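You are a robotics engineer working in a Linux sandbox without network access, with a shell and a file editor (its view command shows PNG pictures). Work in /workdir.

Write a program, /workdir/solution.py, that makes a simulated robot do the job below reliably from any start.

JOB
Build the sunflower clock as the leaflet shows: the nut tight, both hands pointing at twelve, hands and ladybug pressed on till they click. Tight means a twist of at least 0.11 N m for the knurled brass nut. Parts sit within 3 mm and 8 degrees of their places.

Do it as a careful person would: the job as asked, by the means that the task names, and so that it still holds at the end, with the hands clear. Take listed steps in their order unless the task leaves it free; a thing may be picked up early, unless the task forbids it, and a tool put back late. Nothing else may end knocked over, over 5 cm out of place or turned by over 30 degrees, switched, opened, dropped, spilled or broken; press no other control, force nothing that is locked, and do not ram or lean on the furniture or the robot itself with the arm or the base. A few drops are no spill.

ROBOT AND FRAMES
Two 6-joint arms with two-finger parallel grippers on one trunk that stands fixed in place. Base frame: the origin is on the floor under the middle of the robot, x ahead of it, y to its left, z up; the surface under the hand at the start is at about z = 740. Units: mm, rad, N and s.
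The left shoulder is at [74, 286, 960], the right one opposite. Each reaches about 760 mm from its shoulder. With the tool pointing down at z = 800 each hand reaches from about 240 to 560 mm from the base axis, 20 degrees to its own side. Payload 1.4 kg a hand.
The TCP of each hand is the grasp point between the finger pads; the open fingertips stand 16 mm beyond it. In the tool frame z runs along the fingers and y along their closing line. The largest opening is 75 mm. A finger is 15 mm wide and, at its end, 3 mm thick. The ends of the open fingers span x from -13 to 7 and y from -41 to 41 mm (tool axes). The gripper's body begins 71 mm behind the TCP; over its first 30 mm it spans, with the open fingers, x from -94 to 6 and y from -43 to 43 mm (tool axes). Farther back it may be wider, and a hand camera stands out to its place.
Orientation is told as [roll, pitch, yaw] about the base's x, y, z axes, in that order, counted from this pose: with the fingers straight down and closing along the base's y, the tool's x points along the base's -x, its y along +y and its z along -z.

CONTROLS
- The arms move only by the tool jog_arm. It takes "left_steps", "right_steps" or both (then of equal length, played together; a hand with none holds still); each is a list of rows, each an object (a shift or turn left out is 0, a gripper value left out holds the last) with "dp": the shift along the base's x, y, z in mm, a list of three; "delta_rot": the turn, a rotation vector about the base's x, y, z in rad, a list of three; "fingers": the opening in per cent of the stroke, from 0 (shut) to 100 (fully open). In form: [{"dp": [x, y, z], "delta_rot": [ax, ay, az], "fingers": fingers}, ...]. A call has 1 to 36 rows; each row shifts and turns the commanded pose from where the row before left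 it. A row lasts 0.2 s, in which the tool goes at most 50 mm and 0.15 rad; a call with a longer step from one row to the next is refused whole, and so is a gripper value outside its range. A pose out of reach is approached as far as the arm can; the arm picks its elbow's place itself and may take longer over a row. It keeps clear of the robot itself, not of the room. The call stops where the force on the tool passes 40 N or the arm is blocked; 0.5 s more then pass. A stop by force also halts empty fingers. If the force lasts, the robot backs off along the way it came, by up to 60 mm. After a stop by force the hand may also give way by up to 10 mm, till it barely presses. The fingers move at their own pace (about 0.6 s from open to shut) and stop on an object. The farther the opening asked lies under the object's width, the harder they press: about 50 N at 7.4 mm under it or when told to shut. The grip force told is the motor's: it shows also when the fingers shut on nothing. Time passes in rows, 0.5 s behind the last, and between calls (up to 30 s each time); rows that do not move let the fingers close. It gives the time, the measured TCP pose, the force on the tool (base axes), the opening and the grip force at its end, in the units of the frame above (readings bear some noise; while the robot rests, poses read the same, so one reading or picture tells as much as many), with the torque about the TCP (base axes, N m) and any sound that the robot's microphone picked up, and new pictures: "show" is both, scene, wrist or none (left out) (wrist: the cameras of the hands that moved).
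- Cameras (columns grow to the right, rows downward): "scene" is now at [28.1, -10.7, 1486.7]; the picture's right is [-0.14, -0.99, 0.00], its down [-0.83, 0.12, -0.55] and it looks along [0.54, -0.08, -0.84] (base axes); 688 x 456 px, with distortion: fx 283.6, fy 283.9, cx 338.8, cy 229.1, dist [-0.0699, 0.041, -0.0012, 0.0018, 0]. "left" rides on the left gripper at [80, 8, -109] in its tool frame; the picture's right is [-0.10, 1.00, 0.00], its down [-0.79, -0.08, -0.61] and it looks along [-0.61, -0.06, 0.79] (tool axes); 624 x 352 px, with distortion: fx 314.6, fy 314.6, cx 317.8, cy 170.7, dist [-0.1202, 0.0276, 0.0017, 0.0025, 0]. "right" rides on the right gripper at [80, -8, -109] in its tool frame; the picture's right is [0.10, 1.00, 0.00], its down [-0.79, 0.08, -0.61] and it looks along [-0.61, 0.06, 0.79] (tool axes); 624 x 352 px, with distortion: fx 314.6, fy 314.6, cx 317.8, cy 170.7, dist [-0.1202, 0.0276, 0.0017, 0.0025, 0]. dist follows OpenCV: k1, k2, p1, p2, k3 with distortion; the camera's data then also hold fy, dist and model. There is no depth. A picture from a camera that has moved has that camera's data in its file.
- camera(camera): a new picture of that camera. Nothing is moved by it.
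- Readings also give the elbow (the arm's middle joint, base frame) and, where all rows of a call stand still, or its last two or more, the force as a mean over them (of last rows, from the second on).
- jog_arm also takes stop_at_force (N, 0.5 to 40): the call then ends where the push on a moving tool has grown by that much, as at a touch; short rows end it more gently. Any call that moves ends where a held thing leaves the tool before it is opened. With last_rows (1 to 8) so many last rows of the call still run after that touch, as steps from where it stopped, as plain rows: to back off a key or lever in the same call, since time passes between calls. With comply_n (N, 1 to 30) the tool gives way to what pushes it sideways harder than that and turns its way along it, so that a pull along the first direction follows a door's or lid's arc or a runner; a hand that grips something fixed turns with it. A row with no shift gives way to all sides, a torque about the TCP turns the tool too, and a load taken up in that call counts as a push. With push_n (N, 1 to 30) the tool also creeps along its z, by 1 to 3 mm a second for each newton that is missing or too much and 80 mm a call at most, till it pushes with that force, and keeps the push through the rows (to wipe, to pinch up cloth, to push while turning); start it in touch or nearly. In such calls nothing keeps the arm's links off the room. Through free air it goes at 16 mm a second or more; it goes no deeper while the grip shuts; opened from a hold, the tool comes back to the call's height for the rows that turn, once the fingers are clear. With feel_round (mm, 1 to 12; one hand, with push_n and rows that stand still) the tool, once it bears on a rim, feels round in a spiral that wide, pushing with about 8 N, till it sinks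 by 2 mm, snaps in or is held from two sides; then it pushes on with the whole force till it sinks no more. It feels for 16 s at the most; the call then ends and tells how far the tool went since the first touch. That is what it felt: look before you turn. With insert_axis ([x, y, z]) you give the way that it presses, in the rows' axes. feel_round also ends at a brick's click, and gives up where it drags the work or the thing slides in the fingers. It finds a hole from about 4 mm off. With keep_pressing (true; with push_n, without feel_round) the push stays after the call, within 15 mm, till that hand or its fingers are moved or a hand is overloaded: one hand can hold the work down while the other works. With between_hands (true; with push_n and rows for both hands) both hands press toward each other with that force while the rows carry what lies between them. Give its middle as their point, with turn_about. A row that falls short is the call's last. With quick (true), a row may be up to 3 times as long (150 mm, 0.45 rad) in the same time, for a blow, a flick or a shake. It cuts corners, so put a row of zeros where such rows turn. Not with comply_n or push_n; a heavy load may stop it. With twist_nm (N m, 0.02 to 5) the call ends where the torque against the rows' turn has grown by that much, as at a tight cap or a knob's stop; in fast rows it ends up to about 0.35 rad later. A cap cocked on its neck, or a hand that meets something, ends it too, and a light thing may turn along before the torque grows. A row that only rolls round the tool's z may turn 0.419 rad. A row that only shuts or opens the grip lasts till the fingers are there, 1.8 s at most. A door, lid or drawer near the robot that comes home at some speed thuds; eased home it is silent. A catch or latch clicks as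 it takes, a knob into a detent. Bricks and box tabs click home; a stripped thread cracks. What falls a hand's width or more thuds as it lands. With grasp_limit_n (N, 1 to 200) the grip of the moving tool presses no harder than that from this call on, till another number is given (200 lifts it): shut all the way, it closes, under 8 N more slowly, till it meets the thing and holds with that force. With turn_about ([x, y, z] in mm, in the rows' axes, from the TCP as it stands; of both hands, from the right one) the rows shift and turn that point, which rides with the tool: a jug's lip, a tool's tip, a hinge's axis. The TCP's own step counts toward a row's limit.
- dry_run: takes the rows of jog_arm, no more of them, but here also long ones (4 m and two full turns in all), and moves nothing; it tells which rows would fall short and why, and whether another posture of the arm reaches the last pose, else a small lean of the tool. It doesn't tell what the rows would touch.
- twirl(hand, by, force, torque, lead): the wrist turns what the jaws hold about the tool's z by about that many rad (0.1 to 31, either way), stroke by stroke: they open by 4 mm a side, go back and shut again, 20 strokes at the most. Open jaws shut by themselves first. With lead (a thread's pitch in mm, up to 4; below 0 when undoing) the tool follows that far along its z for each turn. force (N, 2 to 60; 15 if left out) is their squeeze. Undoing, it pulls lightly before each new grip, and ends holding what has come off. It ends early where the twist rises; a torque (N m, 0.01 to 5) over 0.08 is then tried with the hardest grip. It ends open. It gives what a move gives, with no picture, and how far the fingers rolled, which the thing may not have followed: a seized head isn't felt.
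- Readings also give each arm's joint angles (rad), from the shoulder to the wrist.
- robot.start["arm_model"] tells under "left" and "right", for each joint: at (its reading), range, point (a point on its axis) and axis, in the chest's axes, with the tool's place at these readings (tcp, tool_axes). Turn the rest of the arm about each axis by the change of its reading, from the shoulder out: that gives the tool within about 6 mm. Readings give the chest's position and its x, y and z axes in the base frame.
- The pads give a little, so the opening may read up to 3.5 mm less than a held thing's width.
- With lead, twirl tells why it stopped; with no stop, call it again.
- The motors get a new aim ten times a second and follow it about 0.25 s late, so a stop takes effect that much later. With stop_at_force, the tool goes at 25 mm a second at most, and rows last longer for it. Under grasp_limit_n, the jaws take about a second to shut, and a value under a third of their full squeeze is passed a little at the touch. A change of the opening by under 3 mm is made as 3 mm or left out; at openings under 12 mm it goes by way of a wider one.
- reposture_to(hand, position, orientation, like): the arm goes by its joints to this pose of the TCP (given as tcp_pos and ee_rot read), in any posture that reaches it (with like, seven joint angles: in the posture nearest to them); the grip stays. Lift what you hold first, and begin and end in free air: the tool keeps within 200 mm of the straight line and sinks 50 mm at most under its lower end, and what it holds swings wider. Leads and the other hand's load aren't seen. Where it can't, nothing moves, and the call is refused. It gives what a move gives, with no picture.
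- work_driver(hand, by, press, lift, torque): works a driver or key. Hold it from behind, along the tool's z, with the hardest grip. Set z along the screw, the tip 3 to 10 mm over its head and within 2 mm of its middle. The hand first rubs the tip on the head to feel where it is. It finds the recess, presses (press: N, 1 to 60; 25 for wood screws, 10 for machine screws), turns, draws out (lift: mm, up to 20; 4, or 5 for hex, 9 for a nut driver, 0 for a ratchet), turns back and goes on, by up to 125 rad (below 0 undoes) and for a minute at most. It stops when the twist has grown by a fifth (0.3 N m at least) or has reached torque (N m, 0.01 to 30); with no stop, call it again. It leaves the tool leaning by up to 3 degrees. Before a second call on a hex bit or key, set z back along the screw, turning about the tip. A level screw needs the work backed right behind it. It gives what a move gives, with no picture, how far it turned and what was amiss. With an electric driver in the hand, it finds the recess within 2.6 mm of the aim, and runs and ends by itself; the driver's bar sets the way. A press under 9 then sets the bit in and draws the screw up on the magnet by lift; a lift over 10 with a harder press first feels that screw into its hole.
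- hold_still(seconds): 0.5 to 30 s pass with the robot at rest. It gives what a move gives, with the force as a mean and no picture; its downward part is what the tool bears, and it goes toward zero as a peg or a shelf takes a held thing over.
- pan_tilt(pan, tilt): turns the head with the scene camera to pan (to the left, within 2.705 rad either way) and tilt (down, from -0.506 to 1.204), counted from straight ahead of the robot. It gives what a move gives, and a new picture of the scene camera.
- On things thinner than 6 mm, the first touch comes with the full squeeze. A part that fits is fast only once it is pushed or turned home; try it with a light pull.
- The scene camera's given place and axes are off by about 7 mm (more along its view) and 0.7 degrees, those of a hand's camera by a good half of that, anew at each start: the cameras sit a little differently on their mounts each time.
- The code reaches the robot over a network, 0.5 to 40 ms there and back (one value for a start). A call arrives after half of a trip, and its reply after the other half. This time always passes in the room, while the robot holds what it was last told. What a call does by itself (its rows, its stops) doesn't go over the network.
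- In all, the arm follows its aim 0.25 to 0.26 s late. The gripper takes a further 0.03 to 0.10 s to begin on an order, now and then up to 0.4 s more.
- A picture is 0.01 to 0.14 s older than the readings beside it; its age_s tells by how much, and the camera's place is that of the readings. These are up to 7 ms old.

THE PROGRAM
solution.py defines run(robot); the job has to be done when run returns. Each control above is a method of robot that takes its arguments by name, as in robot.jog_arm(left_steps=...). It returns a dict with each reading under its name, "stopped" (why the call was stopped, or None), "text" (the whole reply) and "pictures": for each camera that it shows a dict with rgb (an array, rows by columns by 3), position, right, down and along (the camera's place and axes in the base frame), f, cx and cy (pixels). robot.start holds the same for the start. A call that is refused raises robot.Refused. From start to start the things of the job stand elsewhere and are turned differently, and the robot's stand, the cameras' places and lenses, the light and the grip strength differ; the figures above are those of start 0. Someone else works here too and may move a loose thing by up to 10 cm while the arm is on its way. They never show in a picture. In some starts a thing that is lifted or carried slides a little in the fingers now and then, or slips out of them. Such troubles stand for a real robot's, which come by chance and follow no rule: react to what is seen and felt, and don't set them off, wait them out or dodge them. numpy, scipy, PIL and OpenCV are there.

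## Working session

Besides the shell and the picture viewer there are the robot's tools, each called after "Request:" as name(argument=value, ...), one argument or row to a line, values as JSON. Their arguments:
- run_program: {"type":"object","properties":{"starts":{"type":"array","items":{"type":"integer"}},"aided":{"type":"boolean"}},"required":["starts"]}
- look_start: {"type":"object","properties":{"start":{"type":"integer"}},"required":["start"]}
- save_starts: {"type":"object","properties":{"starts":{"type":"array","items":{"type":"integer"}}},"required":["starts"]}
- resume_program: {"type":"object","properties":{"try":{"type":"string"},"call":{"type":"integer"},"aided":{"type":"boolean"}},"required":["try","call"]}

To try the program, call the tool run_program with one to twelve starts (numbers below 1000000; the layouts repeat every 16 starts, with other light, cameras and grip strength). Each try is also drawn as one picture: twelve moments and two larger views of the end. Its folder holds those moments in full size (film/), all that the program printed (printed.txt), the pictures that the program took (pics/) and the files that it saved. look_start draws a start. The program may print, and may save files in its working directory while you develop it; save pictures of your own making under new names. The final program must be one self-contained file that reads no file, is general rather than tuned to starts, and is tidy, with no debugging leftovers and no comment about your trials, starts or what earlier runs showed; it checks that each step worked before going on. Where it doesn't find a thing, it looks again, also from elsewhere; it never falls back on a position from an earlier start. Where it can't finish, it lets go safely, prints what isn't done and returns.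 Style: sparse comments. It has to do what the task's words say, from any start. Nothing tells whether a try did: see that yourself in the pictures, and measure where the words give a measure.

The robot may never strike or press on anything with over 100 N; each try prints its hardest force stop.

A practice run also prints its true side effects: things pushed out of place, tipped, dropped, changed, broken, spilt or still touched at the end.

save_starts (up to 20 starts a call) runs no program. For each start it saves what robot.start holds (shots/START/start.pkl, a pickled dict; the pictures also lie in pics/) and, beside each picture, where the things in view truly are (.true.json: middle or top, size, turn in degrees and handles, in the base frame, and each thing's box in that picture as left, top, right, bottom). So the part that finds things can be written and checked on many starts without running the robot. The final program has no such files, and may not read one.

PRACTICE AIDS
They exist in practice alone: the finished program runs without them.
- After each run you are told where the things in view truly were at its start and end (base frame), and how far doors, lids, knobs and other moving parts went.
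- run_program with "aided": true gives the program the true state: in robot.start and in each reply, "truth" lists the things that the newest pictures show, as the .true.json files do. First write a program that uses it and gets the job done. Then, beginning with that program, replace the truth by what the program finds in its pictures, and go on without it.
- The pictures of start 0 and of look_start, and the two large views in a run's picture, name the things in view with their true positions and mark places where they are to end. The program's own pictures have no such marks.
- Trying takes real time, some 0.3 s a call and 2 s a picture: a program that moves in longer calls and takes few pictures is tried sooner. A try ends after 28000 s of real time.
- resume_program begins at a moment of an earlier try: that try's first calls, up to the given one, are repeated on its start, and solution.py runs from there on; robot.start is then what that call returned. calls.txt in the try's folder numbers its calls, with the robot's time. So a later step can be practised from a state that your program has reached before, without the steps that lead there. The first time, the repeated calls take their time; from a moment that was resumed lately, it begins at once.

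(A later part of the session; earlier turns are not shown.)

```bash
cd /workdir && cat src/60_plan* 
```

```text
# ---------------------------------------------------------------- choosing a way

PITCHES = (0.0, -0.2, -0.35, -0.5, -0.63, -0.75, -0.85, -0.92, -0.98, 0.13, 0.19, 0.25)
DETOUR = 0.6
ELBOW_ROOM = Shape([("", rod(180, 0, 1))], step=100)


@functools.lru_cache(maxsize=None)
def hold(kind, pitch, yaw):
    """The tool's pose in the frame of the part that it takes."""
    x, z, _ = HOLDS[kind][yaw]
    R = stance((0, 0, 0), yaw, pitch)[:3, :3]
    anchor = 4 if pitch < 0 else -3.5 if kind == "ladybug" else -2 * (pitch > 0)
    z += 3 * abs(math.sin(pitch)) + max(0.0, 40 * (-pitch - 0.92)) * (z < 5)
    return pose(np.array([x, 0, z]) - R @ [anchor, 0, TIP], R)


def foremost(scores):
    """The better ways of each arm."""
    ranked = [sorted((w for w in scores if w[0].side == side), key=scores.get, reverse=True) for side in SIDE]
    return [way for ways in ranked for n, way in enumerate(ways[:24]) if n < 4 or scores[way] > scores[ways[0]] - 0.35]


def beyond(P, points):
    """How far points of the plane lie outside the hull of others."""
    walls = ConvexHull(points[:, :2]).equations
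    return (P[..., :2] @ walls[:, :2].T + walls[:, 2]).max(-1)


def apart(P, things):
    return np.min([np.full(P.shape[:-1], 99.0)] + [beyond(P, apply(T, b)) for s, T in things for b in s.blocks], axis=0)


def covered(shape, T, things):
    """Whether a part can't be lifted without one of the things."""
    P = apply(T, shape.points[::3])
    return gap(np.vstack([P + UP * h for h in (14, 22)]), [(s, U) for s, U in things if s in KINDS]) < -0.5


def between(A, B, n):
    """Level poses from A to B, A left out."""
    turn = wrap(heading(B) - heading(A))
    return [flat(*(A + (B - A) * s)[:3, 3], heading(A) + turn * s) for s in np.arange(1, n + 1) / n]


class Planner(Bench):
    """A way is (arm, pitch, yaw): the tool's lean about its closing line, and its heading on the part."""

    def rate(self, kind, T, way, things, lift=50, push=2.0):
        """How well a way serves for the part at the pose T; None if it doesn't."""
        arm, pitch, yaw = way
        U, width = T @ hold(kind, pitch, yaw), HOLDS[kind][yaw][2]
        slack = arm.slack(U, width + 16, push)
        if slack > 0.012:
            slack = min(slack, arm.slack(raised(U, lift)), arm.slack(stand_off(U), width + 16))
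        if slack <= 0.012:
            return None
        points = arm.points(width + 8)
        if apply(U, points[-18:])[:, 2].min() < TABLE + 2.5:
            return None
        room = min(gap(apply(V, points), things) for V in (U, stand_off(U, 20)))
        if room < 0.5:
            return None
        awkward = 0.1 * abs(math.sin(yaw)) * (kind in SNAPS) + 0.1 * (width > 60) + 0.2 * self.failures[kind, way]
        return 6 * min(slack - 0.07, 0) + 0.04 * min(room - 5, 0) - 0.5 * pitch ** 2 - 0.1 * abs(pitch) - awkward

    def ways(self, kind):
        return list(itertools.product(self.arms, PITCHES, HOLDS[kind]))

    def takes(self, thing, T, ways=None):
        things = [(s, U) for s, U in self.obstacles(thing) if norm((U - T)[:2, 3]) < s.radius + 200]
        if covered(thing.shape, T, things):
            return {}
        rated = ((way, self.rate(thing.kind, T, way, things)) for way in ways or self.ways(thing.kind))
        return {way: score for way, score in rated if score is not None}

    def puts(self, kind, seat, clock, things):
        if kind == "nut":
            spans = {(arm, pitch): np.ptp(self.stroke(arm, pitch, clock)) for arm in self.arms for pitch in PITCHES}
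            return {way: 0.15 * min(spans[way[:2]] - 2.5, 0) - 2 * way[1] ** 2 for way in self.ways(kind) if spans[way[:2]] > 0.5}
        lift, push = LEDGES[kind][0] - seat[2, 3] + 25, SNAPS.get(kind, 7)
        rated = ((way, self.rate(kind, clock @ seat, way, things, lift, push)) for way in self.ways(kind))
        hiding = 4.0 if kind == "dial" else 1.5
        return {way: score - hiding * way[1] ** 2 - max(0, way[1]) for way, score in rated if score is not None}

    def stroke(self, arm, pitch, clock):
        """The widest span of headings through which the arm can turn the nut."""
        seat, G = levelled(clock, TABLE) @ SEATS["nut"][0], hold("nut", pitch, 0)
        yaws = arm.bearing(seat[:3, 3]) + np.arange(-2.2, 2.21, 0.1)
        free = [all(arm.slack(flat(*seat[:3, 3], a) @ raised(G, h)) > 0.035 for h in (0, 35)) for a in yaws]
        spans = [[a for a, _ in group] for ok, group in itertools.groupby(zip(yaws, free), lambda pair: pair[1]) if ok]
        widest = max(spans, key=len, default=[0])
        return widest[0], widest[-1]

    def finished(self, clock):
        return [(s, clock @ T) for s, T in self.built + [(SHAPES[k], T) for k in BRINKS for T in self.open[k]]]

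    def places(self, thing, shunned=()):
        """Points of the table that have room for the thing's middle, the nearest to the clock first."""
        x, y = np.meshgrid(np.arange(250, 620, 20.0), np.arange(-560, 500, 20.0))
        P, size = np.c_[x.ravel(), y.ravel()], thing.shape.bound
        taken = self.obstacles(thing) + self.finished(self.clock) + list(shunned)
        room = np.minimum(apart(P, taken) - 8, -beyond(P, self.ground))
        order = np.argsort(np.hypot(*(P - [380, self.clock[1, 3]]).T) - 4 * np.minimum(room, size + 22))
        return [P[k] for k in order if room[k] > size + 4]

    def relay(self, thing, takes, puts, shunned=()):
        """The score of a way and a pose on the table to bring the thing to, from where one of the puts can take it."""
        options, ideal = [], 1.3 * max(takes.values()) + max(puts.values())
        for n, place in enumerate(self.places(thing, shunned)[:150]):
            if len({k for *_, k in options}) > 5 and max(options, key=lambda option: option[0])[0] > ideal - 0.01 * n:
                break
            for yaw in ANY:
                T = flat(*place, TABLE, yaw) @ pose(-thing.shape.middle * [1, 1, 0])
                there = self.takes(thing, T, foremost(takes))
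                onward = self.takes(thing, T, foremost(puts)) if there else None
                if onward:
                    way = max(there, key=lambda w: there[w] + takes[w])
                    score = 0.3 * there[way] + takes[way] + max(onward[w] + puts[w] for w in onward) - 0.002 * n
                    options.append((score, way, T, n))
        return max(options, key=lambda option: option[0], default=(-9, None, None, 0))[:3]

    def plan(self, kind):
        """The next move for this kind: the thing, a seat, a way to take it, and a pose on the table if it goes by one."""
        things, seats = [t for t in self.loose if t.kind == kind], self.open[kind]
        if not things:
            raise Trouble("no %s is to be seen" % kind)
        takes = [self.takes(t, t.T) for t in things]
        puts = [self.puts(kind, s, self.clock, self.obstacles()) for s in seats]
        direct = [[max(((a[w] + b[w], w) for w in a if w in b), key=lambda pair: pair[0], default=(-9, None))
                   for b in puts] for a in takes]
        relayed = np.add.outer(*([max(a.values(), default=-3) for a in rated] for rated in (takes, puts))) - DETOUR
        worth = np.maximum(relayed, [[score for score, _ in row] for row in direct])

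        def urge(pair):
            i, j = pair
            way = direct[i][j][1] if worth[i, j] > relayed[i, j] else max(takes[i], key=takes[i].get, default=None)
            return worth[i, j] + (way is not None and 0.6 * (not way[0].parked))

        i, j = max(zip(*linear_sum_assignment(-worth)), key=urge)
        score, way = direct[i][j]
        if takes[i] and puts[j] and score < relayed[i, j]:
            other, carry, T = self.relay(things[i], takes[i], puts[j])
            if other - DETOUR > score:
                return things[i], seats[j], carry, T
        return things[i], seats[j], way, None

    def strain(self, clock):
        """How far beyond easy reach the open seats would lie."""
        total = 0.0
        for kind, seats in self.open.items():
            arms = self.arms
            if kind in ON_RACK:
                arms = [min(arms, key=lambda arm: norm(self.rack[:3, 3] - arm.chain.base))]
            for seat in seats:
                p = apply(clock @ seat, SHAPES[kind].middle * (kind not in ON_RACK))
                reach = min(norm((p - arm.chain.base)[:2]) for arm in arms)
                total += (max(0, reach - (440 if kind in ON_RACK else 490), 3 * (275 - p[0])) / 50) ** 2
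        return total

    def shut_out(self, thing, by):
        """The ways to take a thing that there would be without these obstacles."""
        rest = [(s, T) for s, T in self.obstacles(thing) if not any(s is other and np.array_equal(T, U) for other, U in by)]
        ways = [] if covered(thing.shape, thing.T, rest) else self.ways(thing.kind)
        return [way for way in ways if self.rate(thing.kind, thing.T, way, rest) is not None]

    def frees(self, thing, ways, things):
        free = any(self.rate(thing.kind, thing.T, way, things) is not None for way in ways)
        return free and not covered(thing.shape, thing.T, things)

    def aside(self, things, shunned):
        """One of these loose things, a way to take it and a pose to bring it to, clear of the shunned; or None."""
        for thing in things:
            if takes := self.takes(thing, thing.T):
                _, way, T = self.relay(thing, takes, takes, shunned)
                if way:
                    return thing, way, T
        return None

    def clearing(self, blocked):
        """The move aside of a loose thing that is in the way to the blocked one; or None."""
        near = [t for t in self.loose if t is not blocked and not t.racked and norm(t.middle - blocked.middle) < 200]
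        hindering = [[t for t in near if not self.frees(blocked, [way], [(t.shape, t.T)])]
                     for way in self.shut_out(blocked, [(t.shape, t.T) for t in near])]
        return self.aside(min(hindering, key=len, default=[]), [(ELBOW_ROOM, pose(blocked.middle))])

    def better_place(self, blocked=None):
        """A way to take the clock by its movement, a pose to slide it to and the loose things in its path; or None.

        There its open seats are nearer, or it is out of the way to the blocked thing."""
        ways = self.shut_out(blocked, self.obstacles()[:len(self.built)]) if blocked else None
        clock, seat = levelled(self.clock, TABLE), SEATS["movement"][0]
        mine = [(s, T) for s, T in self.built if s is not SHAPES["movement"]]
        others = self.obstacles()[len(self.built):]
        light = [t for t in self.loose if t.kind != "dial" and not t.racked and self.takes(t, t.T)]
        fixed = [(s, T) for s, T in others if not any(T is t.T for t in light)]
        now, then = (np.vstack([apply(T, s.points[s.points[:, 2] < 0.1][::3]) for s, T in parts])
                     for parts in (mine, self.finished(HERE)))
        goals = [flat(*(clock[:3, 3] + [x, y, 0]), heading(clock) + a)
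                 for x in range(-140, 61, 20) for y in range(-120, 121, 20) for a in (0, 0.4, -0.4, 0.9, -0.9, 1.5, -1.5)]
        costs = [self.strain(T) + norm((T - clock)[:2, 3]) / 100 + abs(wrap(heading(T) - heading(clock))) for T in goals]
        here = self.puts("movement", seat, clock, [(s, clock @ T) for s, T in mine] + others)
        most, best = self.strain(clock) + 8 if ways else 0.7 * self.strain(clock) - 0.5, None
        for k in np.argsort(costs):
            if costs[k] >= most or beyond(apply(goals[k], now), self.ground).max() > 3:
                continue
            if ways and not self.frees(blocked, ways, [(s, goals[k] @ T) for s, T in self.built]):
                continue
            path = between(clock, goals[k], 6)
            swept = np.vstack([apply(T, now) for T in path] + [apply(goals[k], then)])
            hit = [t for t in light if apart(swept, [(t.shape, t.T)]).min() < 10]
            if costs[k] + 1.5 * len(hit) < most and apart(swept, fixed).min() > min(10, apart(apply(clock, now), fixed).min()):
                for way in sorted(here, key=here.get, reverse=True):
                    if all(self.rate("movement", T @ seat, way, others) is not None for T in path[1::2]):
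                        most, best = costs[k] + 1.5 * len(hit), (way, goals[k], hit)
                        break
        return best
```

```bash
cd /workdir && cat src/70_hands* 
```

```text
# ---------------------------------------------------------------- handling parts

class Hands(Planner):
    """The part in hand is held, and H is its pose in the tool's frame."""

    def opening(self, arm, U, width, things):
        """The widest opening that keeps the fingers well clear at the pose U."""
        rooms = {w: min(4, gap(apply(U, arm.points(w)), things)) for w in np.minimum(75, width + np.array([16, 12, 8]))}
        return float(max(rooms, key=rooms.get))

    def close_in(self, arm, U):
        for _ in range(3):
            arm.line(U, step=10)
            miss = (arm.T - U)[:3, 3]
            if abs(miss[2]) < 1.5 and norm(miss) < 3:
                return
        if norm(miss) > 4.5:
            raise Trouble("the fingers don't get down to their place")

    def take(self, thing, way):
        """Grips the thing; gives False if it lies otherwise than planned."""
        arm, pitch, yaw = self.way = way
        G, width, planned = hold(thing.kind, pitch, yaw), HOLDS[thing.kind][yaw][2], thing.T
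        lookout = self.vantage(arm, thing.middle, [0]) if pitch < -0.6 else None
        self.travel(arm, stand_off(planned @ G) if lookout is None else lookout, min(75, width + 16), show=True)
        self.rescan(arm.view(), thing)
        moved = untwist(inv(planned @ G) @ thing.T @ G)
        if norm(moved[:3]) > 22 or norm(moved[3:]) > 0.3 or not self.takes(thing, thing.T, [way]):
            return False
        opening = self.opening(arm, thing.T @ G, width, self.obstacles(thing))
        if lookout is not None:
            self.travel(arm, raised(stand_off(thing.T @ G, 22), 25))
        arm.line(stand_off(thing.T @ G, 22), step=25 if lookout is None else 8, opening=opening, show=True)
        found = self.pin_down(arm.view(), thing, thing.T)
        if found.good(0.35, 10):
            thing.T = found.T
        elif found.total >= 10:
            self.lose(thing, "the %s isn't under the fingers")
        self.close_in(arm, thing.T @ G)
        H = inv(arm.T) @ thing.T
        log("   miss", untwist(G @ H) * DEG)  #D
        H[1, 3] -= (H @ G)[1, 3]
        arm.grip(0, show=True)
        if abs(arm.width - width + 1) > 3.5:
            self.lose(thing, "the fingers missed the %s")
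        self.loose.remove(thing)
        self.held, self.H, thing.racked = thing, H, False
        found = self.in_hand(arm, arm.view(), (6, 4, 3, 2, 2), [2, 1, 0.3, 0.015, 0.015, 0.08])
        if found.good(0.35, 12):
            self.H = inv(arm.T) @ found.T
        return True

    def in_hand(self, arm, view, reaches, sigma, shape=None, tipped=0.0):
        """Fits the held part; sigma is about the pinch, with y along the closing line."""
        x, z, _ = HOLDS[self.held.kind][self.way[2]]
        pinch = flat(x, 0, z + 3, self.way[2])
        T = arm.T @ self.H @ pinch @ pose(R=about(1, tipped)) @ inv(pinch)
        return self.pin_down(view, self.held, T, (0,), reaches, sigma, pinch, shape)

    def has_slipped(self, arm):
        return arm.width < HOLDS[self.held.kind][self.way[2]][2] - 6

    def let_go(self, arm, lift=40):
        """Opens, rises and looks."""
        width = HOLDS[self.held.kind][self.way[2]][2] if self.held else arm.width
        near = [(s, T) for s, T in self.obstacles() if gap(apply(arm.T, arm.points(width + 3)), [(s, T)]) > 0.5]
        self.held = None
        arm.grip(self.opening(arm, arm.T, width, near))
        arm.line(raised(arm.T, lift), show=True)

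    def put_down(self, arm, T):
        thing = self.held
        self.travel(arm, raised(T, 22) @ inv(self.H), show=True)
        self.check_grip(arm, arm.view())
        path = arm.straight(arm.T, T @ inv(self.H), 8)
        self.touch(arm, path + path[-1:], 1.5)
        thing.T = levelled(arm.T @ self.H, T[2, 3])
        self.loose.append(thing)
        self.let_go(arm)
        self.rescan(arm.view(), thing)

    def touch(self, arm, path, push, **options):
        """Follows a path that may end in contact, with a push at its end."""
        why = arm.follow(path, free=False, push=np.r_[np.zeros(len(path)), push / 2, push][2:], **options)
        if why:
            raise Trouble("the %s arm was stopped: %s" % (arm.side, why))

    def check_grip(self, arm, view):
        """Takes note if the part has slid in the fingers."""
        if self.has_slipped(arm):
            raise Trouble("the %s has slipped out" % self.held.kind)
        T, P = arm.T @ self.H, self.held.shape.points
        P, shape = P[view.within(view.project(apply(T, P)))], NUT_TOP if self.held.kind == "nut" else None
        large = self.held.kind in BRINKS
        found = self.in_hand(arm, view, (6, 4, 3, 2, 2), [1.5 + large, 0.7, 1 + 1.5 * large, 0.015, 0.03, 0.06], shape)
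        if not found.good(0.85, 15):
            wide = [self.in_hand(arm, view, (16, 12, 8, 5, 3, 2, 2), [5, 0.7, 4, 0.015, 0.15, 0.15], shape)]
            wide += [self.in_hand(arm, view, (8, 5, 3, 2, 2), [1.5, 0.7, 1, 0.015, 0.1, 0.06], shape, a) for a in (0.2, -0.2)]
            found = max([found] + wide, key=lambda f: f.share + 0.15 * (f is found))
        shift = np.linalg.norm(view.project(apply(found.T, P)) - view.project(apply(T, P)), axis=1).mean()
        if found.good(0.5, 15) and shift > 1.5 or large and found.good(0.6, 25):
            shift > 1.5 and log("   SLID %.1f px" % shift)  #D
            self.H = inv(arm.T) @ found.T

    def regard(self, arm, far=False, others=()):
        """Brings the clock and the part in hand up to date with the newest picture."""
        view = arm.view()
        mine = [(self.held.shape, arm.T @ self.H)] if self.held else others
        clock = self.clock_in(view, [4, 4, 3, 0.015, 0.015, 0.02 + 0.03 * far], (16, 12) * far + (8, 5, 3, 2, 2), mine)
        if clock is None:
            raise Trouble("the clock isn't where it was")
        self.clock = clock
        if self.held:
            self.check_grip(arm, view)
        return view

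    def off(self, arm, seat):
        """The held part's pose as seen from the seat."""
        return inv(self.clock @ seat) @ arm.T @ self.H

    def hover(self, arm, seat, h):
        for _ in range(3):
            arm.line(raised(self.clock @ seat, h) @ inv(self.H), show=True)
            if self.off(arm, seat)[2, 3] > h - 4.5:
                break
        self.regard(arm)
        log("  hover", untwist(self.off(arm, seat)) * DEG)  #D

    def approach(self, arm, seat):
        """Brings the held part over its seat; gives the height above the seat of the first ledge to aim for."""
        kind = self.held.kind
        top, first = LEDGES[kind][0] - seat[2, 3], TIGHTEST.get(kind, LEDGES[kind][0]) - seat[2, 3]
        for _ in range(3):
            self.travel(arm, raised(self.clock @ seat, top + 22) @ inv(self.H), show=True)
            self.regard(arm, far=True)
            log("  over", untwist(self.off(arm, seat)) * DEG)  #D
            if norm(self.off(arm, seat)[:2, 3]) < 12:
                break
        if arm.slack(self.clock @ seat @ inv(self.H)) <= 0 or lean(self.H @ hold(kind, *self.way[1:])) > 0.35:
            raise Trouble("the %s can't be brought to its seat as it is held" % kind)
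        self.hover(arm, seat, top + 7)
        if first < top:
            self.hover(arm, seat, first + 5)
        return first

    def sink(self, arm, seat, level, push=0.0):
        """Lowers the part straight toward a height above its seat; gives the height that it gets to."""
        path = arm.straight(arm.T, raised(arm.T, min(-0.5, level - self.off(arm, seat)[2, 3])), 5)
        self.touch(arm, path + path[-1:] * bool(push), push)
        return self.off(arm, seat)[2, 3]

    def descend(self, arm, seat, aim, ledges, floor):
        """Lowers the part gently past the ledges; gives the one that it comes to stand on and where, or None."""
        within = 0.45 if self.held.kind in SNAPS else 0.7
        for _ in range(3):
            if self.off(arm, seat)[2, 3] < ledges[0] + 3:
                arm.follow([arm.joints - np.eye(6)[1] * 0.01])
            turn = arm.aim_at(self.H, self.clock @ seat @ flat(*aim, ledges[0]), within)
            self.touch(arm, [arm.joints + np.eye(6)[1] * (turn + 0.004)], 0)
            log("  aimed", aim, untwist(self.off(arm, seat)) * DEG)  #D
            if norm(self.off(arm, seat)[:2, 3] - aim) < 1.6 or self.off(arm, seat)[2, 3] < ledges[0] - 2.8:
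                break
        for ledge in ledges:
            height = self.sink(arm, seat, ledge - 3.5)
            stood = self.off(arm, seat)[:3, 3]
            if height > ledge - 2.5 and self.sink(arm, seat, ledge - 1, 3.0) > ledge - 3.3:
                return ledge, stood
        height = self.sink(arm, seat, floor, 2.5)
        ledge = min(ledges + [floor + (self.held.kind in SNAPS)], key=lambda z: abs(z - height))
        return (ledge if ledge in ledges else None), stood

    def insert(self, arm, seat, floor=0.0):
        """Lowers the held part into its seat; where it comes to stand on a ledge, tries again close by."""
        kind = self.held.kind
        first, ledges = self.approach(arm, seat), [z - seat[2, 3] for z in LEDGES[kind]]
        spots = np.array(list(itertools.product(np.arange(-3, 3.1, 0.25), repeat=2)))
        close = np.linalg.norm(spots[:, None] - spots, axis=2) < 0.75
        sight = unit(inv(self.clock @ seat)[:2, :3] @ (arm.T @ arm.mount)[:3, 2])
        chance = np.exp(-0.5 * (spots @ sight) ** 2 - (spots @ [-sight[1], sight[0]]) ** 2)
        for _ in range(20):
            arm.heard = ""
            ledge, stood = self.descend(arm, seat, spots[(close @ chance).argmax()], [z for z in ledges if z <= first], floor)
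            log("  landed", ledge, stood, untwist(self.off(arm, seat)) * DEG, arm.reply[arm.side + "_contact_force"], arm.heard)  #D
            if kind == "dial" and ledge in (None, ledges[-1]):
                if self.turn_in(arm, seat):
                    return
            elif ledge is None and (self.press_home(arm) if kind in SNAPS else kind == "nut" or self.bed_in(arm, seat)):
                return
            elif ledge is not None:
                first = min(ledges, key=lambda z: abs(z - stood[2]))
                T = arm.T @ self.H
                ray = (T - arm.T @ arm.mount)[:3, 3]
                self.H = inv(arm.T) @ pose(ray * np.clip(0.7 * (first - stood[2]), -2.5, 2.5) / ray[2]) @ T
            chance *= np.where(np.linalg.norm(spots - stood[:2], axis=1) < 0.75, 0.25, 1)
            arm.bear(arm.T, 0, rows=1)
            self.hover(arm, seat, first + 6)
        raise Trouble("the %s doesn't go into its seat" % kind)

    def bed_in(self, arm, seat):
        """Presses the part down lightly, and sees that it has gone down and not merely tipped in the fingers."""
        if self.held.kind in BRINKS and self.off(arm, seat)[2, 3] > 2.2:
            return False
        self.sink(arm, seat, 0, 4.0)
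        arm.bear(arm.T, 0, rows=1, show=True)
        before = self.H
        self.check_grip(arm, arm.view())
        log("  bedded", untwist(self.off(arm, seat)) * DEG)  #D
        return self.off(arm, seat)[2, 3] < 4.5 and lean(inv(before) @ self.H) < 0.17

    def turn_in(self, arm, seat):
        """Turns the dial to and fro till its pin drops in."""
        for swing in (0, 0.05, 0.11, 0.2):
            turns = np.r_[np.arange(0, swing, 0.015), np.arange(swing, -swing, -0.015), np.arange(-swing, 0, 0.03), 0]
            path = [arm.chain.ik(self.clock @ seat @ flat(0, 0, 0, a) @ inv(self.H)) for a in turns]
            if swing:
                arm.follow(path, free=False, push=2.5)
                log("  turned", untwist(self.off(arm, seat)) * DEG)  #D
            if self.off(arm, seat)[2, 3] < 2.5:
                self.sink(arm, seat, 0, 4.0)
                arm.bear(arm.T, 0, rows=1)
                self.built = [(s, seat_of(s, T) if s in (SHAPES["orange petal"], SHAPES["yellow petal"]) else T) for s, T in self.built]
                return True
        return False

    def press_home(self, arm):
        """Presses till the part clicks."""
        T = arm.T
        for force in (12, 17, 23, 30):
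            if not arm.heard and arm.slack(T, arm.width, force) > 0:
                arm.bear(T, force)
                log("  press", force, arm.reply[arm.side + "_contact_force"], arm.heard, (arm.T - T)[:3, 3])  #D
        clicked = bool(arm.heard)
        arm.bear(raised(T, -1.0 * clicked), 0)
        return clicked

    def settled(self, view, kind, seat, others):
        """The best fit of a part about its seat, with its pose on the clock, and whether it sits there."""
        shape, sigma, reaches = SHAPES[kind], [1, 1, 0.7, 0.02, 0.06, 0.06], (6, 4, 3, 2, 2)
        if kind == "nut":
            shape, sigma, reaches = NUT_TOP, [0.7, 0.7, 4, 0.02, 0.02, 0.01], (9,) + reaches
        elif kind in SNAPS:
            sigma = [1, 1, 0.3, 0.02, 0.02, 0.1]
        x = BRINKS.get(kind, 0)
        brink = pose((x, 0, 3.5 * (kind == "nut")))
        starts = [(pose(R=about(1, a)), sigma) for a in ((0.12, 0, 0.26) if x else (0,))]
        if x:
            starts.append((pose((7 - x, 0, 5), about(1, 0.35)) @ pose((x - 7, 0, 0)), [2, 1, 2, 0.04, 0.08, 0.06]))
        fits = [refine(view, [(shape, pose((-x, 0, 0)))], self.clock @ seat @ brink @ T, s, others, reaches) for T, s in starts]
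        found = max(fits, key=lambda f: f.share + 0.04 * (f is fits[0]))
        E = inv(self.clock @ seat @ brink) @ found.T
        log("  settled %s %s %d" % (kind, " ".join("%.2f" % f.share for f in fits), found.total), untwist(E) * DEG)  #D
        sits = norm(E[:2, 3]) < 2.8 and abs(E[2, 3]) < (7 if kind == "nut" else 3) and lean(E) < 0.33
        sits &= kind in SNAPS or abs(heading(E)) < 0.14
        found.T = seat @ brink @ (pose(R=E[:3, :3]) if sits and kind != "nut" else E) @ pose((-x, 0, 0))
        return found, sits

    def seated(self, view, kind, seat):
        """The part's pose on the clock if the picture shows it in its seat (the nut: on its thread), else None."""
        found, sits = self.settled(view, kind, seat, [(s, self.clock @ T) for s, T in self.built])
        return found.T if sits and found.good(0.3 if kind == "movement" else 0.4, 12) else None

    def inspect(self, view):
        """Notes how the petals and leaves droop; the seat of one that has left it counts as open again."""
        for entry in [(s, T) for s, T in self.built if KINDS[s] in BRINKS]:
            rest = [(s, T) for s, T in self.built if T is not entry[1]]
            kind, seat = KINDS[entry[0]], seat_of(*entry)
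            found, sits = self.settled(view, kind, seat, [(s, self.clock @ T) for s, T in rest])
            if sits and found.good(0.6, 20):
                self.built = rest + [(entry[0], found.T)]
            elif found.total > 45 and (found.share < 0.25 or not sits and found.share > 0.8):
                self.built, self.lost = rest, apply(self.clock @ seat, entry[0].middle)
                self.open[kind].append(seat)
                raise Trouble("a %s has left its seat" % kind)

    def tick_off(self, kind, seat, T):
        self.built.append((NUT_TOP if kind == "nut" else SHAPES[kind], seat if kind in ("movement", "dial") else T))
        self.open[kind] = [s for s in self.open[kind] if not np.array_equal(s, seat)]
        self.failures.clear()

    def install(self, arm, seat):
        kind = self.held.kind
        self.insert(arm, seat)
        self.lost, self.placed = apply(self.clock @ seat, SHAPES[kind].middle), kind
        self.let_go(arm)
        for _ in range(2):
            view = self.regard(arm, kind == "dial", [(SHAPES[kind], self.clock @ seat)])
            if (T := self.seated(view, kind, seat)) is not None:
                self.tick_off(kind, seat, T)
                return self.inspect(view) if kind in BRINKS else None
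            arm.line(raised(arm.T, 30), show=True)
        raise Trouble("the %s isn't in its seat" % kind)

    def slide(self, way, goal):
        """Slides the clock over the table by its movement."""
        arm, pitch, yaw = way
        G, planned = SEATS["movement"][0] @ hold("movement", pitch, yaw), self.clock
        self.travel(arm, stand_off(planned @ G), 68, show=True)
        self.regard(arm, far=True)
        if norm((self.clock - planned)[:2, 3]) > 15:
            return
        arm.line(stand_off(self.clock @ G, 22), show=True)
        self.regard(arm)
        self.close_in(arm, self.clock @ G)
        arm.grip(0)
        start, H = levelled(self.clock, self.clock[2, 3]), inv(arm.T) @ self.clock
        n = math.ceil(max(norm((goal - start)[:2, 3]) / 8, abs(wrap(heading(goal) - heading(start))) / 0.06))
        arm.follow([arm.chain.ik(T @ inv(H)) for T in between(start, levelled(goal, start[2, 3]), n)], free=False, push=1.5)
        arm.bear(arm.T, 0, rows=1)
        self.clock = levelled(arm.T @ H, start[2, 3])
        self.let_go(arm)
        self.inspect(self.regard(arm, far=True))

    def twist_on(self, arm):
        """The moment with which the nut resists a clockwise turn, friction included."""
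        axis = arm.T[:3, 2]
        return float(np.array(arm.reply[arm.side + "_moment"]) @ axis / axis[2])

    def is_tight(self, arm, idle):
        """Whether several readings agree on a twist well over what the nut needs."""
        readings = [self.twist_on(arm) - idle]
        while len(readings) < 5 and np.mean(readings) > TIGHT:
            arm.jog([{}])
            readings.append(self.twist_on(arm) - idle)
        log("  twist", np.array(readings) * 100, arm.heard)  #D
        return np.mean(readings) > TIGHT + 0.06

    def screw(self, arm, pitch):
        """Runs the nut down its thread stroke by stroke, and tightens it."""
        seat, G = SEATS["nut"][0], hold("nut", pitch, 0)
        low, high = self.stroke(arm, pitch, self.clock)
        idle, careful, run = [0.04], 0, 0.0

        def at(yaw, h=0.0):
            return flat(*(self.clock @ seat)[:3, 3], yaw) @ raised(G, h)

        def path(a, b, step, h=0.0):
            return [arm.chain.ik(at(yaw, h)) for yaw in np.linspace(a, b, max(1, math.ceil(abs(b - a) / step)) + 1)[1:]]

        def now():
            return (low + high) / 2 + wrap(heading(arm.T @ inv(G)) - (low + high) / 2)

        while run < 80:
            back = arm.straight(arm.T, at(now(), 10), 10) + path(now(), high, 0.14, 10) + [arm.chain.ik(at(high, 9))]
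            arm.glide(back, opening=42, show=True)
            self.seated(self.regard(arm), "nut", seat)
            self.close_in(arm, at(high))
            arm.grip(0)
            if abs(arm.width - 24.7) > 3.5:
                break
            while now() - low > 0.25:
                start = now()
                if careful:
                    arm.follow(path(start, start - 0.15, 0.04) + [arm.chain.ik(at(start - 0.15))] * 2, free=False, push=8.0)
                    log("  slow %.2f %.3f" % (run, start - now()), "lead %.3f" % (arm.chain.ik(arm.aim) - arm.q)[5])  #D
                    if self.is_tight(arm, np.median(idle)):
                        arm.bear(at(now()), 0, rows=2)
                        return self.let_go(arm)
                    careful = careful - 1 if self.twist_on(arm) - np.median(idle) < TIGHT else 3
                elif arm.follow(path(start, low, 0.14), free=False, push=4.0, twist_nm=0.14):
                    careful = 3
                    log("  stop %.1f %.2f" % (run + start - now(), self.twist_on(arm)), arm.reply["stopped"][:30] if arm.reply["stopped"] else "")  #D
                else:
                    careful = 3 * (self.twist_on(arm) - np.median(idle) > TIGHT)
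                    idle.append(self.twist_on(arm))
                    log("  stroke %.1f %.2f" % (run + start - now(), self.twist_on(arm)), (inv(at(now())) @ arm.T)[:3, 3])  #D
                run += max(0.1, start - now())
                if run > 80:
                    break
            arm.bear(at(now()), 0, rows=1)
            arm.grip(42)
        self.threaded, self.lost = False, apply(self.clock, seat[:3, 3])
        raise Trouble("the nut doesn't take the thread")
```

```bash
cd /workdir && cat src/80_job* dev/h.py
```

```text
# ---------------------------------------------------------------- the job

class Job(Hands):
    def __init__(self, robot):
        super().__init__(robot)
        self.slides, self.inspected = 0, False
        self.way = self.placed = None

    def nearest(self, p):
        return min(self.arms, key=lambda arm: norm((p - arm.chain.base)[:2]) + 100 * (arm is not self.working))

    def ready(self, arm):
        """Whether the arm was calibrated already; it is afterwards."""
        return arm.calibrated or bool(self.calibrate(arm))

    def hard_to_reach(self, kind, seat):
        """Whether the clock should come nearer; once the dial is on, it can't be taken any more."""
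        if kind == "dial":
            seats = [(k, s) for k in self.open for s in self.open[k]]
            return any(max(self.puts(k, s, self.clock, []).values(), default=-9) < -0.2 for k, s in seats)
        return max(self.puts(kind, seat, self.clock, self.obstacles()).values(), default=-9) < -0.5

    def look_over(self):
        """Inspects the petals and leaves from two sides before the dial covers them."""
        arm = self.nearest(self.clock[:3, 3])
        self.ready(arm)
        for side in (1, -1):
            if (T := self.vantage(arm, apply(self.clock, (0, 0, DECK)), (0.8 * side, 0.4 * side, 0))) is not None:
                self.travel(arm, T, 75, show=True)
                self.inspect(self.regard(arm, far=True))
        self.inspected = not any(self.open[kind] for kind in BRINKS)

    def tighten(self):
        puts = self.puts("nut", None, self.clock, [])
        if not puts:
            raise Trouble("the nut is out of reach")
        arm, pitch, _ = max(puts, key=lambda way: puts[way] + 0.2 * (way[0] is self.working))
        if self.ready(arm):
            low, high = self.stroke(arm, pitch, self.clock)
            if arm.parked or norm((arm.T - self.clock)[:2, 3]) > 25:
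                self.travel(arm, flat(*apply(self.clock, (0, 0, 95)), (low + high) / 2) @ hold("nut", pitch, 0), 42, True)
                self.regard(arm, far=True)
            self.screw(arm, pitch)
            self.tick_off("nut", *self.open["nut"] * 2)

    def advance(self, kind):
        """One move toward having a part of this kind in its seat."""
        if kind == "nut" and self.threaded:
            return self.tighten()
        thing, seat, way, T = self.plan(kind)
        log("PLAN", kind, thing.T[:2, 3], way and (way[0].side, way[1], round(way[2], 2)), "seat", seat[:2, 3], "via", None if T is None else T[:2, 3])  #D
        blocked, aside = None if self.takes(thing, thing.T) else thing, None
        movable = self.slides < 4 and not self.open["movement"] and self.open["dial"]
        if movable and (blocked or self.hard_to_reach(kind, seat)) and (better := self.better_place(blocked)):
            carry, goal, hit = better
            log("SLIDE", untwist(inv(self.clock) @ goal) * DEG, [t.kind for t in hit])  #D
            aside = self.aside(hit, [part for U in between(self.clock, goal, 6) for part in self.finished(U)])
            if not hit:
                if self.ready(carry[0]):
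                    self.slides += 1
                    self.slide(carry, goal)
                return
        if kind == "dial" and not self.inspected:
            return self.look_over()
        if blocked and not aside:
            aside = self.clearing(thing)
        if kind in BRINKS and not aside:
            under = [t for t in self.loose if t is not thing and not t.racked
                     and apart(apply(t.T, t.shape.points), [(thing.shape, self.clock @ seat)]).min() < 1]
            aside = self.aside(under, [])
        if aside:
            log("ASIDE", aside[0].kind)  #D
            thing, way, T = aside
        if way is None:
            self.lose(thing, "the %s can't be brought to its seat")
        arm, self.placed = way[0], None
        if self.ready(arm) and self.take(thing, way):
            if T is not None:
                self.put_down(arm, T)
            elif kind == "nut":
                low, high = self.stroke(arm, way[1], self.clock)
                yaw = np.clip(arm.bearing(self.clock[:3, 3]), low + 0.2, high - 0.2) - way[2]
                self.insert(arm, seat @ flat(0, 0, 0, yaw - heading(self.clock)), THREAD_START - seat[2, 3])
                self.threaded = True
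                self.let_go(arm, 20)
            else:
                self.install(arm, seat)

    def withdraw(self):
        """Lifts the working hand out of whatever it is in."""
        arm = self.working
        if self.held and self.has_slipped(arm):
            self.lost, self.held = apply(arm.T @ self.H, self.held.shape.middle), None
        if not arm.parked:
            arm.bear(arm.T, 0, rows=1)
            if not self.held:
                arm.grip(arm.width + 10)
            arm.follow(arm.straight(arm.T, raised(arm.T, max(20, 840 - arm.T[2, 3]))), free=False)

    def lay_aside(self):
        """Puts the held part down on a free spot."""
        thing, arm = self.held, self.working
        poses = (flat(*place, TABLE, yaw) @ pose(-thing.shape.middle * [1, 1, 0]) for place in self.places(thing) for yaw in ANY)
        if thing.kind == "dial" and STAND in self.fixtures:
            poses = itertools.chain(poses, (self.fixtures[STAND] @ flat(0, 0, DIAL_STAND, yaw) for yaw in ANY))
        for T in poses:
            U = T @ inv(self.H)
            if min(arm.slack(V, 75) for V in (U, raised(U, 40))) > 0.02 and gap(apply(U, arm.points(arm.width + 10)), self.obstacles()) > 1:
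                return self.put_down(arm, T)
        raise Trouble("there is no room to put the %s down" % thing.kind)

    def rests(self, view, thing, T):
        """The poses along the line of sight through T at which the thing would lie on something."""
        P, things = apply(T, thing.shape.points[::2]), self.obstacles()
        ray = apply(T, thing.shape.middle) - view.T[:3, 3]
        shifts = [ray / ray[2] * (TABLE + h - P[:, 2].min()) for h in range(75)]
        free = [False] + [gap(P + shift, things) > -0.5 for shift in shifts]
        return [pose(shift) @ T for shift, below, here in zip(shifts, free, free[1:]) if here and not below]

    def pick_out(self, view, kind, site):
        """Looks in a picture for a stray part near the site, wherever it has come to rest."""
        thing, fits = Thing(kind, HERE), []
        for rough in spot(view, [(thing.shape, HERE)], TABLE + 15, around(pose(site), 140), 6, bare=False, least=0.35):
            for T in self.rests(view, thing, rough):
                if self.is_new(Thing(kind, T)):
                    fits.append(self.pin_down(view, thing, T, TURNS.get(kind, (0,)), (14, 10, 7, 5, 3, 2, 2), [6, 6, 2, 0.2, 0.2, 0.3]))
        for found in sorted(fits, key=lambda f: -f.share)[:3]:
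            for T in sorted(self.rests(view, thing, found.T), key=lambda T: norm((T - found.T)[:3, 3]))[:1]:
                if lean(T) < 0.12 and T[2, 3] < TABLE + 6:
                    T = levelled(T, TABLE)
                again = self.pin_down(view, thing, T)
                thing.T = again.T
                if again.good(0.5, 14) and self.is_new(thing):
                    return self.loose.append(thing)

    def check_seats(self, view, kind):
        """Takes note of a missing part that sits in a seat after all."""
        for seat in self.open[kind]:
            T = self.seated(view, kind, seat) if self.missing(kind) else None
            if T is None:
                continue
            if kind == "nut":
                self.threaded = True
            elif kind in SNAPS and self.placed != kind:
                self.loose.append(Thing(kind, raised(self.clock @ T, 2)))
            else:
                self.tick_off(kind, seat, T)

    def hunt(self, kind):
        """Looks for a missing part with the hands' cameras: where it was last, on the clock, then all over."""
        sweep = [np.array([x, y, TABLE]) for y in (-130, 130, -380, 380, -600) for x in (350, 570)]
        for n, site in enumerate([self.lost] * 3 * (self.lost is not None) + [self.clock[:3, 3]] + sweep):
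            site, arm = np.r_[site[:2], TABLE + 15], self.nearest(site)
            self.ready(arm)
            if (T := self.vantage(arm, site, np.roll([0, 1.0, -1.0], n))) is not None:
                self.travel(arm, T, 75, show=True)
                view = arm.view()
                clock = self.clock_in(view, [6, 6, 3, 0.015, 0.015, 0.05], (16, 12, 8, 5, 3, 2, 2))
                if clock is not None:
                    self.clock = clock
                    self.check_seats(view, kind)
                if self.missing(kind):
                    self.pick_out(view, kind, site)
                log("HUNT", kind, site, self.missing(kind))  #D
            if not self.missing(kind):
                return
        raise Trouble("the %s is not to be found" % kind)

    def recover(self, kind):
        self.withdraw()
        self.survey()
        self.inspected = False
        if self.held:
            self.lay_aside()
        elif self.missing(kind) and (self.lost is not None or all(t.kind != kind for t in self.loose)):
            self.hunt(kind)
        self.lost = None

    def work(self):
        moves, troubles, upset = dict.fromkeys(SEATS, 0), dict.fromkeys(SEATS, 0), False
        while kind := next((kind for kind in SEATS if self.open[kind]), None):
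            snapshot(self)  #D
            moves[kind] += 1
            if moves[kind] > 18 + 6 * len(SEATS[kind]):
                raise Trouble("the %s doesn't get done" % kind)
            try:
                if not any(arm.calibrated for arm in self.arms):
                    self.survey()
                    self.calibrate(self.nearest(self.clock[:3, 3]))
                elif upset:
                    self.recover(kind)
                else:
                    self.advance(kind)
                upset = False
            except Trouble as trouble:
                troubles[kind], upset = troubles[kind] + 1, True
                self.failures[kind, self.way] += 1
                log("TROUBLE", trouble)  #D
                if troubles[kind] > 7 + len(SEATS[kind]):
                    raise

    def stand_down(self):
        """Leaves the hands empty and clear of the work."""
        with contextlib.suppress(Trouble):
            if any(self.open.values()):
                self.withdraw()
            if self.held:
                self.lay_aside()
        for arm in self.arms:
            with contextlib.suppress(Trouble):
                self.park(arm)


def run(robot):
    job = Job(robot)
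    try:
        job.work()
    except Trouble as trouble:
        print("Not done: %s (%s)." % (", ".join(kind for kind in SEATS if job.open[kind]), trouble))
    job.stand_down()


import sys,time,pickle,os;sys.path.insert(0,'/workdir/dev');import rec
np.set_printoptions(precision=1,suppress=True,linewidth=200)
DEG=np.array([1,1,1,57.3,57.3,57.3]);REC=None
def log(*a):
    if REC is not None: print('[%d]'%REC.n,*a,file=REC.txt,flush=True)
    elif os.environ.get('V'): print(*a)
def truth(reply):
    out=[]
    for t in reply.get('truth',[]):
        n=t['name'];c=t['centre'];y=math.radians(t['yaw'])
        k=[k for k in ('back','movement','orange petal','yellow petal','leaf','dial') if k in n][0]
        if k=='back': T=flat(c[0],c[1],740,y+math.pi/2)@flat(48.5,0,0)
        elif k in('movement','dial'): T=flat(c[0],c[1],740+24*(k=='dial'),y+math.pi/2)
        else: T=flat(c[0],c[1],740,y)@flat(-24 if k=='leaf' else -21.5,0,0)
        out.append((k,T))
    return out
NAMED={**SHAPES,'nuttop':NUT_TOP,'stand':STAND,'leaflet':LEAFLET}
class Pk(pickle.Pickler):
    def persistent_id(s,o):
        if isinstance(o,Shape): return ('shape',[k for k,v in NAMED.items() if v is o][0])
        if isinstance(o,rec.Rec): return ('robot',)
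        if isinstance(o,type) and o.__name__ in('Job','Hands','Planner','Arm','Chain','Thing'): return ('class',o.__name__)
        if isinstance(o,dict) and 'pictures' in o: return ('reply',)
class Un(pickle.Unpickler):
    def persistent_load(s,p): return NAMED[p[1]] if p[0]=='shape' else REC if p[0]=='robot' else globals()[p[1]] if p[0]=='class' else None
class Halt(Exception): pass
LIMIT=int(open('/workdir/dev/limit.txt').read()) if os.path.exists('/workdir/dev/limit.txt') else 99999
def snapshot(job):
    if REC is None: return
    if REC.n>LIMIT: raise Halt()
    import io;b=io.BytesIO();Pk(b).dump(job);REC.note('job',b.getvalue())
def upgrade(a):
    a.__dict__.setdefault('shift',np.zeros(3))
    if hasattr(a,'centre'):
        a.aim=a.chain.fk(a.chain.ik(a.aim)-a.centre);a.wear=np.ones(6);del a.centre,a.friction
def restore(folder,n):
    import io;return Un(io.BytesIO([o for k,t,name,kw,o in rec.load(folder) if name=='note' and k==n][-1])).load()
if 'run' in globals():
  _run=run
  def run(robot):
    global REC
    REC=rec.Rec(robot);REC.txt=open('log.txt','w');t0=time.time()
    try:
        if os.path.exists('/workdir/dev/resume.txt') and robot.start['t']>0:
            folder,n=open('/workdir/dev/resume.txt').read().split();job=restore(folder,int(n));REC.n=int(n);job.__dict__.setdefault('failures',collections.Counter())
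            for a in job.arms:
                a.reply=robot.start
                upgrade(a)
            try: job.work()
            except Trouble as e: print('Not done',e)
            job.stand_down()
        else: _run(REC)
    except Halt: print('halted')
    finally: print('real %.0f s, %d calls'%(time.time()-t0,REC.n))
```

```bash
cd /workdir && ./build.sh dev/h.py && (time python dev/t62.py 0 2) 2>&1 | tail -30; cat dev/t54.py; cat dev/ld.py dev/rp.py dev/pk.py
```

```text
[4, 10, 24, 31, 33, 40, 42, 47, 48, 49, 50, 51, 52, 53, 54, 55, 56, 57, 58, 59, 60, 61, 62, 63, 66, 68, 72, 73, 80, 81, 82, 83, 84, 85, 86, 87, 88, 89, 90, 91]
L0 48 bac 87|23 rac 82|53(377,-533) mov 89|54 ora 95|69 yel 80|39 lea 93|47 dia 70|41 lad 86|48(591,-363) LF 658,-222,-7
L1 33 bac 84|22 rac 82|45(349,-545) mov 89|66 ora 74|56 yel 87|37 lea 91|26 dia 76|42 lad 88|49(532,-329) LF 720,-274,-1
L1 81 bac 86|0 rac 81|42(345,-549) mov 91|64 ora 87|69 yel 91|39 lea 93|36 dia 77|41 lad 89|48(531,-329) LF 716,-274,-1
L2 66 bac 88|24 rac 89|49(353,-437) mov 89|53 ora 90|44 yel 81|39 lea 95|51 dia 75|43 lad 94|51(348,-242) LF 696,-68,-4
L3 51 bac 85|21 rac 84|47(349,-533) mov 79|46 ora 88|61 yel 63|43 lea 85|32 dia 76|41 lad 88|46(370,-348) LF 696,-114,-1
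L4 4 bac 83|22 rac 79|48(321,-349) mov 88|55 ora 88|42 yel 87|40 lea 89|32 dia 78|40 lad 87|43(549,-99) LF 694,24,-5
L4 68 bac 88|23 rac 81|45(345,-365) mov 90|48 ora 76|43 yel 78|47 lea 77|56 dia 77|41 lad 94|51(568,-108) LF 706,14,-2
L5 53 bac 89|24 rac 90|47(321,-349) mov 87|48 ora 95|41 yel 77|43 lea 96|59 dia 83|42 lad 88|54(642,-95) LF 714,-22,-1
L6 54 bac 86|22 rac 84|52(441,-401) mov 94|51 ora 89|38 yel 75|43 lea 93|56 dia 79|46 lad 82|46(547,-348) LF 742,-114,0
L7 55 bac 88|25 rac 80|53(393,-453) mov 88|46 ora 95|42 yel 77|41 lea 95|56 dia 75|47 lad 89|62(694,-315) LF 756,-38,-2
L8 24 bac 85|22 rac 88|49(429,-353) mov 85|43 ora 82|39 yel 84|36 lea 88|39 dia 80|55 lad 85|47(606,-197) LF 818,-50,-4
L8 56 bac 86|23 rac 88|44(429,-349) mov 87|46 ora 85|36 yel 86|38 lea 91|48 dia 81|56 lad 83|48(601,-192) LF 804,-46,-2
L8 88 bac 87|23 rac 87|41(421,-341) mov 90|48 ora 82|39 yel 81|42 lea 93|56 dia 82|52 lad 87|48(594,-183) LF 796,-40,-3
L9 73 bac 87|21 rac 80|45(457,-417) mov 88|44 ora 69|39 yel 76|40 lea 93|58 dia 74|43 lad 88|54(651,-266) LF 802,-94,-5
L10 10 bac 88|21 rac 83|42(429,-473) mov 84|51 ora 77|34 yel 68|43 lea 94|58 dia 63|46 lad 93|51(636,-231) LF 756,-130,2
L10 58 bac 88|22 rac 85|42(421,-481) mov 85|50 ora 67|40 yel 65|55 lea 96|58 dia 70|43 lad 93|56(631,-239) LF 754,-136,0
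L11 59 bac 86|21 rac 84|51(425,-441) mov 91|48 ora 71|39 yel 74|36 lea 65|58 dia 76|43 lad 90|51(715,-239) LF 810,-144,4
L12 60 bac 85|0 rac 86|45(325,-373) mov 87|45 ora 69|48 yel 79|38 lea 93|49 dia 82|42 lad 88|50(559,-281) LF 684,-82,3
L14 62 bac 86|21 rac 80|57(413,-477) mov 86|50 ora 65|41 yel 83|36 lea 93|38 dia 76|45 lad 86|47(559,-276) LF 728,-114,-6
L15 47 bac 88|22 rac 79|43(465,-501) mov 91|53 ora 84|36 yel 85|40 lea 93|54 dia 78|44 lad 90|52(471,-390) LF 772,-64,1

real	2m4.267s
user	2m4.004s
sys	0m0.657s
exec(open('/workdir/dev/off.py').read())
for k in map(int,sys.argv[1:]):
    import io
    J=Un(io.BytesIO(open('/workdir/dev/snap%d.pkl'%k,'rb').read())).load();J.held=None;J.failures=collections.Counter()
    if os.environ.get('SEED'):
        g=np.random.default_rng(int(os.environ['SEED'])*100+k);d=g.normal(0,4,2)
        for t in J.loose:
            if not t.racked: t.T[:2,3]+=d+g.normal(0,1,2)
        J.clock[:2,3]+=d
        for a in J.arms: a.offset=g.normal(0,[.012,.003,.012,.045,.04,.04]);a.correct(a.offset,a.likely_shift(a.offset))
    line=['%d L%d r=%.0f h=%.0f:'%(k,k%16,norm((J.clock[:3,3]-J.arms[0].chain.base)[:2]),heading(J.clock)*57.3)];t0=time.time()
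    for a in J.arms: a.calibrated=True
    rad=lambda t:min(norm((t.middle-a.chain.base)[:2]) for a in J.arms)
    def use(way,up):
        J.working=way[0]
        for a in J.arms: a.parked=a is not way[0]
        line.append((way[0].side[0].upper() if up else way[0].side[0])+("%.0f"%(-100*way[1]) if way[1] else ''))
    def take(t,way): J.held=t;J.way=way;J.loose.remove(t);t.racked=False;return True
    def put_down(arm,T): use(J.way,0);J.held.T=T;J.loose.append(J.held);J.held=None
    def install(arm,seat,*a):
        use(J.way,1);kind=J.held.kind
        if kind!='nut': J.built.append((J.held.shape,seat));J.open[kind]=[s for s in J.open[kind] if s is not seat]
        J.held=None
    def draw(t,arm,shift): line.append('DRAG(%.0f,%.0f)'%(rad(t),norm(shift)));t.T=pose(shift)@t.T
    def slide(way,goal): line.append('SLIDE(%.0f,%.0f,%.0f)'%(*(goal-J.clock)[:2,3],wrap(heading(goal)-heading(J.clock))*57.3));J.clock=goal
    J.take,J.put_down,J.install,J.insert,J.slide=take,put_down,install,install,slide;J.let_go=J.travel=J.regard=J.inspect=lambda *a,**k:0;J.ready=lambda a:True
    J.screw=lambda arm,p:line.append('screw(%s %.2f %.1f)'%(arm.side[0],p,np.ptp(J.stroke(arm,p,J.clock))))
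    for kind in SEATS:
        line.append('|')
        for it in range(40):
            if not J.open[kind]: break
            try: J.advance(kind)
            except Trouble as e: line.append('FAIL(%s)'%e);J.open[kind]=[];break
    print(' '.join(line),'%.0fs'%(time.time()-t0),flush=True)
exec(open('/workdir/dev/off.py').read())
def load(name):
    global LOG,FOLDER
    FOLDER=glob.glob('/workdir/runs/'+name+'*')[0];LOG=rec.load(FOLDER)
def state(n):
    "job as at the last snapshot at or before call n, arms at call n"
    import io
    k,o=[(k,o) for k,t,name,kw,o in LOG if name=='note' and kw=='job' and k<=n][-1]
    J=Un(io.BytesIO(o)).load();J.__dict__.setdefault('failures',collections.Counter())
    for m,t,name,kw,o in LOG:
        if name!='note' and k<=m<=n:
            r=rec.unpack(o) if m==n else o
            for a in J.arms:
                upgrade(a)
                a.take(r)
    return J
def arm_of(J): return [a for a in J.arms if a.side in a.reply['pictures']][0]
# replay of a recorded run: replay(name, upto) -> job
exec(open('/workdir/dev/ld.py').read())
class Stub:
    class Refused(Exception): pass
    def __init__(s,L,upto):
        s.L=[(n,name,kw,o) for n,t,name,kw,o in L if name!='note'];s.start=rec.unpack(s.L[0][3]);s.n=0;s.upto=upto;s.off=0;s.last=s.start
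    def __getattr__(s,name):
        def call(**kw):
            if s.n>=s.upto or s.n+1>=len(s.L): raise Halt()
            s.n+=1;n,nm,k,o=s.L[s.n]
            if nm!=name or ('show' in kw and kw['show']!=k['show']) or set(kw)!=set(k): print('DIVERGED at',n);raise Halt()
            s.last=rec.unpack(o);return s.last
        return call
def replay(name,upto=9999):
    global STUB,JOB
    load(name);STUB=Stub(LOG,upto);JOB=Job(STUB)
    try: JOB.work()
    except (Halt,Trouble) as e: pass
    return JOB
def true_clock(tr):
    b=[x for x in tr if 'back' in x['name']]
    return flat(b[0]['centre'][0],b[0]['centre'][1],740,math.radians(b[0]['yaw'])+math.pi/2)@flat(48.5,0,0) if b else None
# pk.py folder calls [cols] [scale] [gamma]
import sys,glob;sys.path.insert(0,'/workdir/dev');import rec,cv2,numpy as np
d=glob.glob('/workdir/runs/'+sys.argv[1]+'*')[0];L=rec.load(d)
spec=sys.argv[2];cols=int(sys.argv[3]) if len(sys.argv)>3 else 3;sc=float(sys.argv[4]) if len(sys.argv)>4 else 1;g=float(sys.argv[5]) if len(sys.argv)>5 else 1
want=set()
for s in spec.split(','):
    a=list(map(int,s.split(':')));want|=set(range(a[0],a[1]+1,*a[2:])) if len(a)>1 else {a[0]}
ims=[]
for n,tag,name,kw,o in L:
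    if name=='note' or n not in want: continue
    for k,p in rec.unpack(o)['pictures'].items():
        im=(255*(p['rgb'][:,:,::-1]/255.)**g).astype(np.uint8)
        if k!='scene': im=cv2.rotate(im,1)
        im=cv2.resize(im,None,fx=sc,fy=sc,interpolation=cv2.INTER_CUBIC if sc>1 else cv2.INTER_AREA)
        cv2.putText(im,'%d %s'%(n,k[0]),(4,16),0,.55,(0,255,255),2);ims.append(im)
h=max(i.shape[0] for i in ims);w=max(i.shape[1] for i in ims)
ims=[cv2.copyMakeBorder(i,0,h-i.shape[0],0,w-i.shape[1],0) for i in ims]
while len(ims)%cols: ims.append(np.zeros_like(ims[0]))
cv2.imwrite('/workdir/view/s.png',np.vstack([np.hstack(ims[k:k+cols]) for k in range(0,len(ims),cols)]))
```

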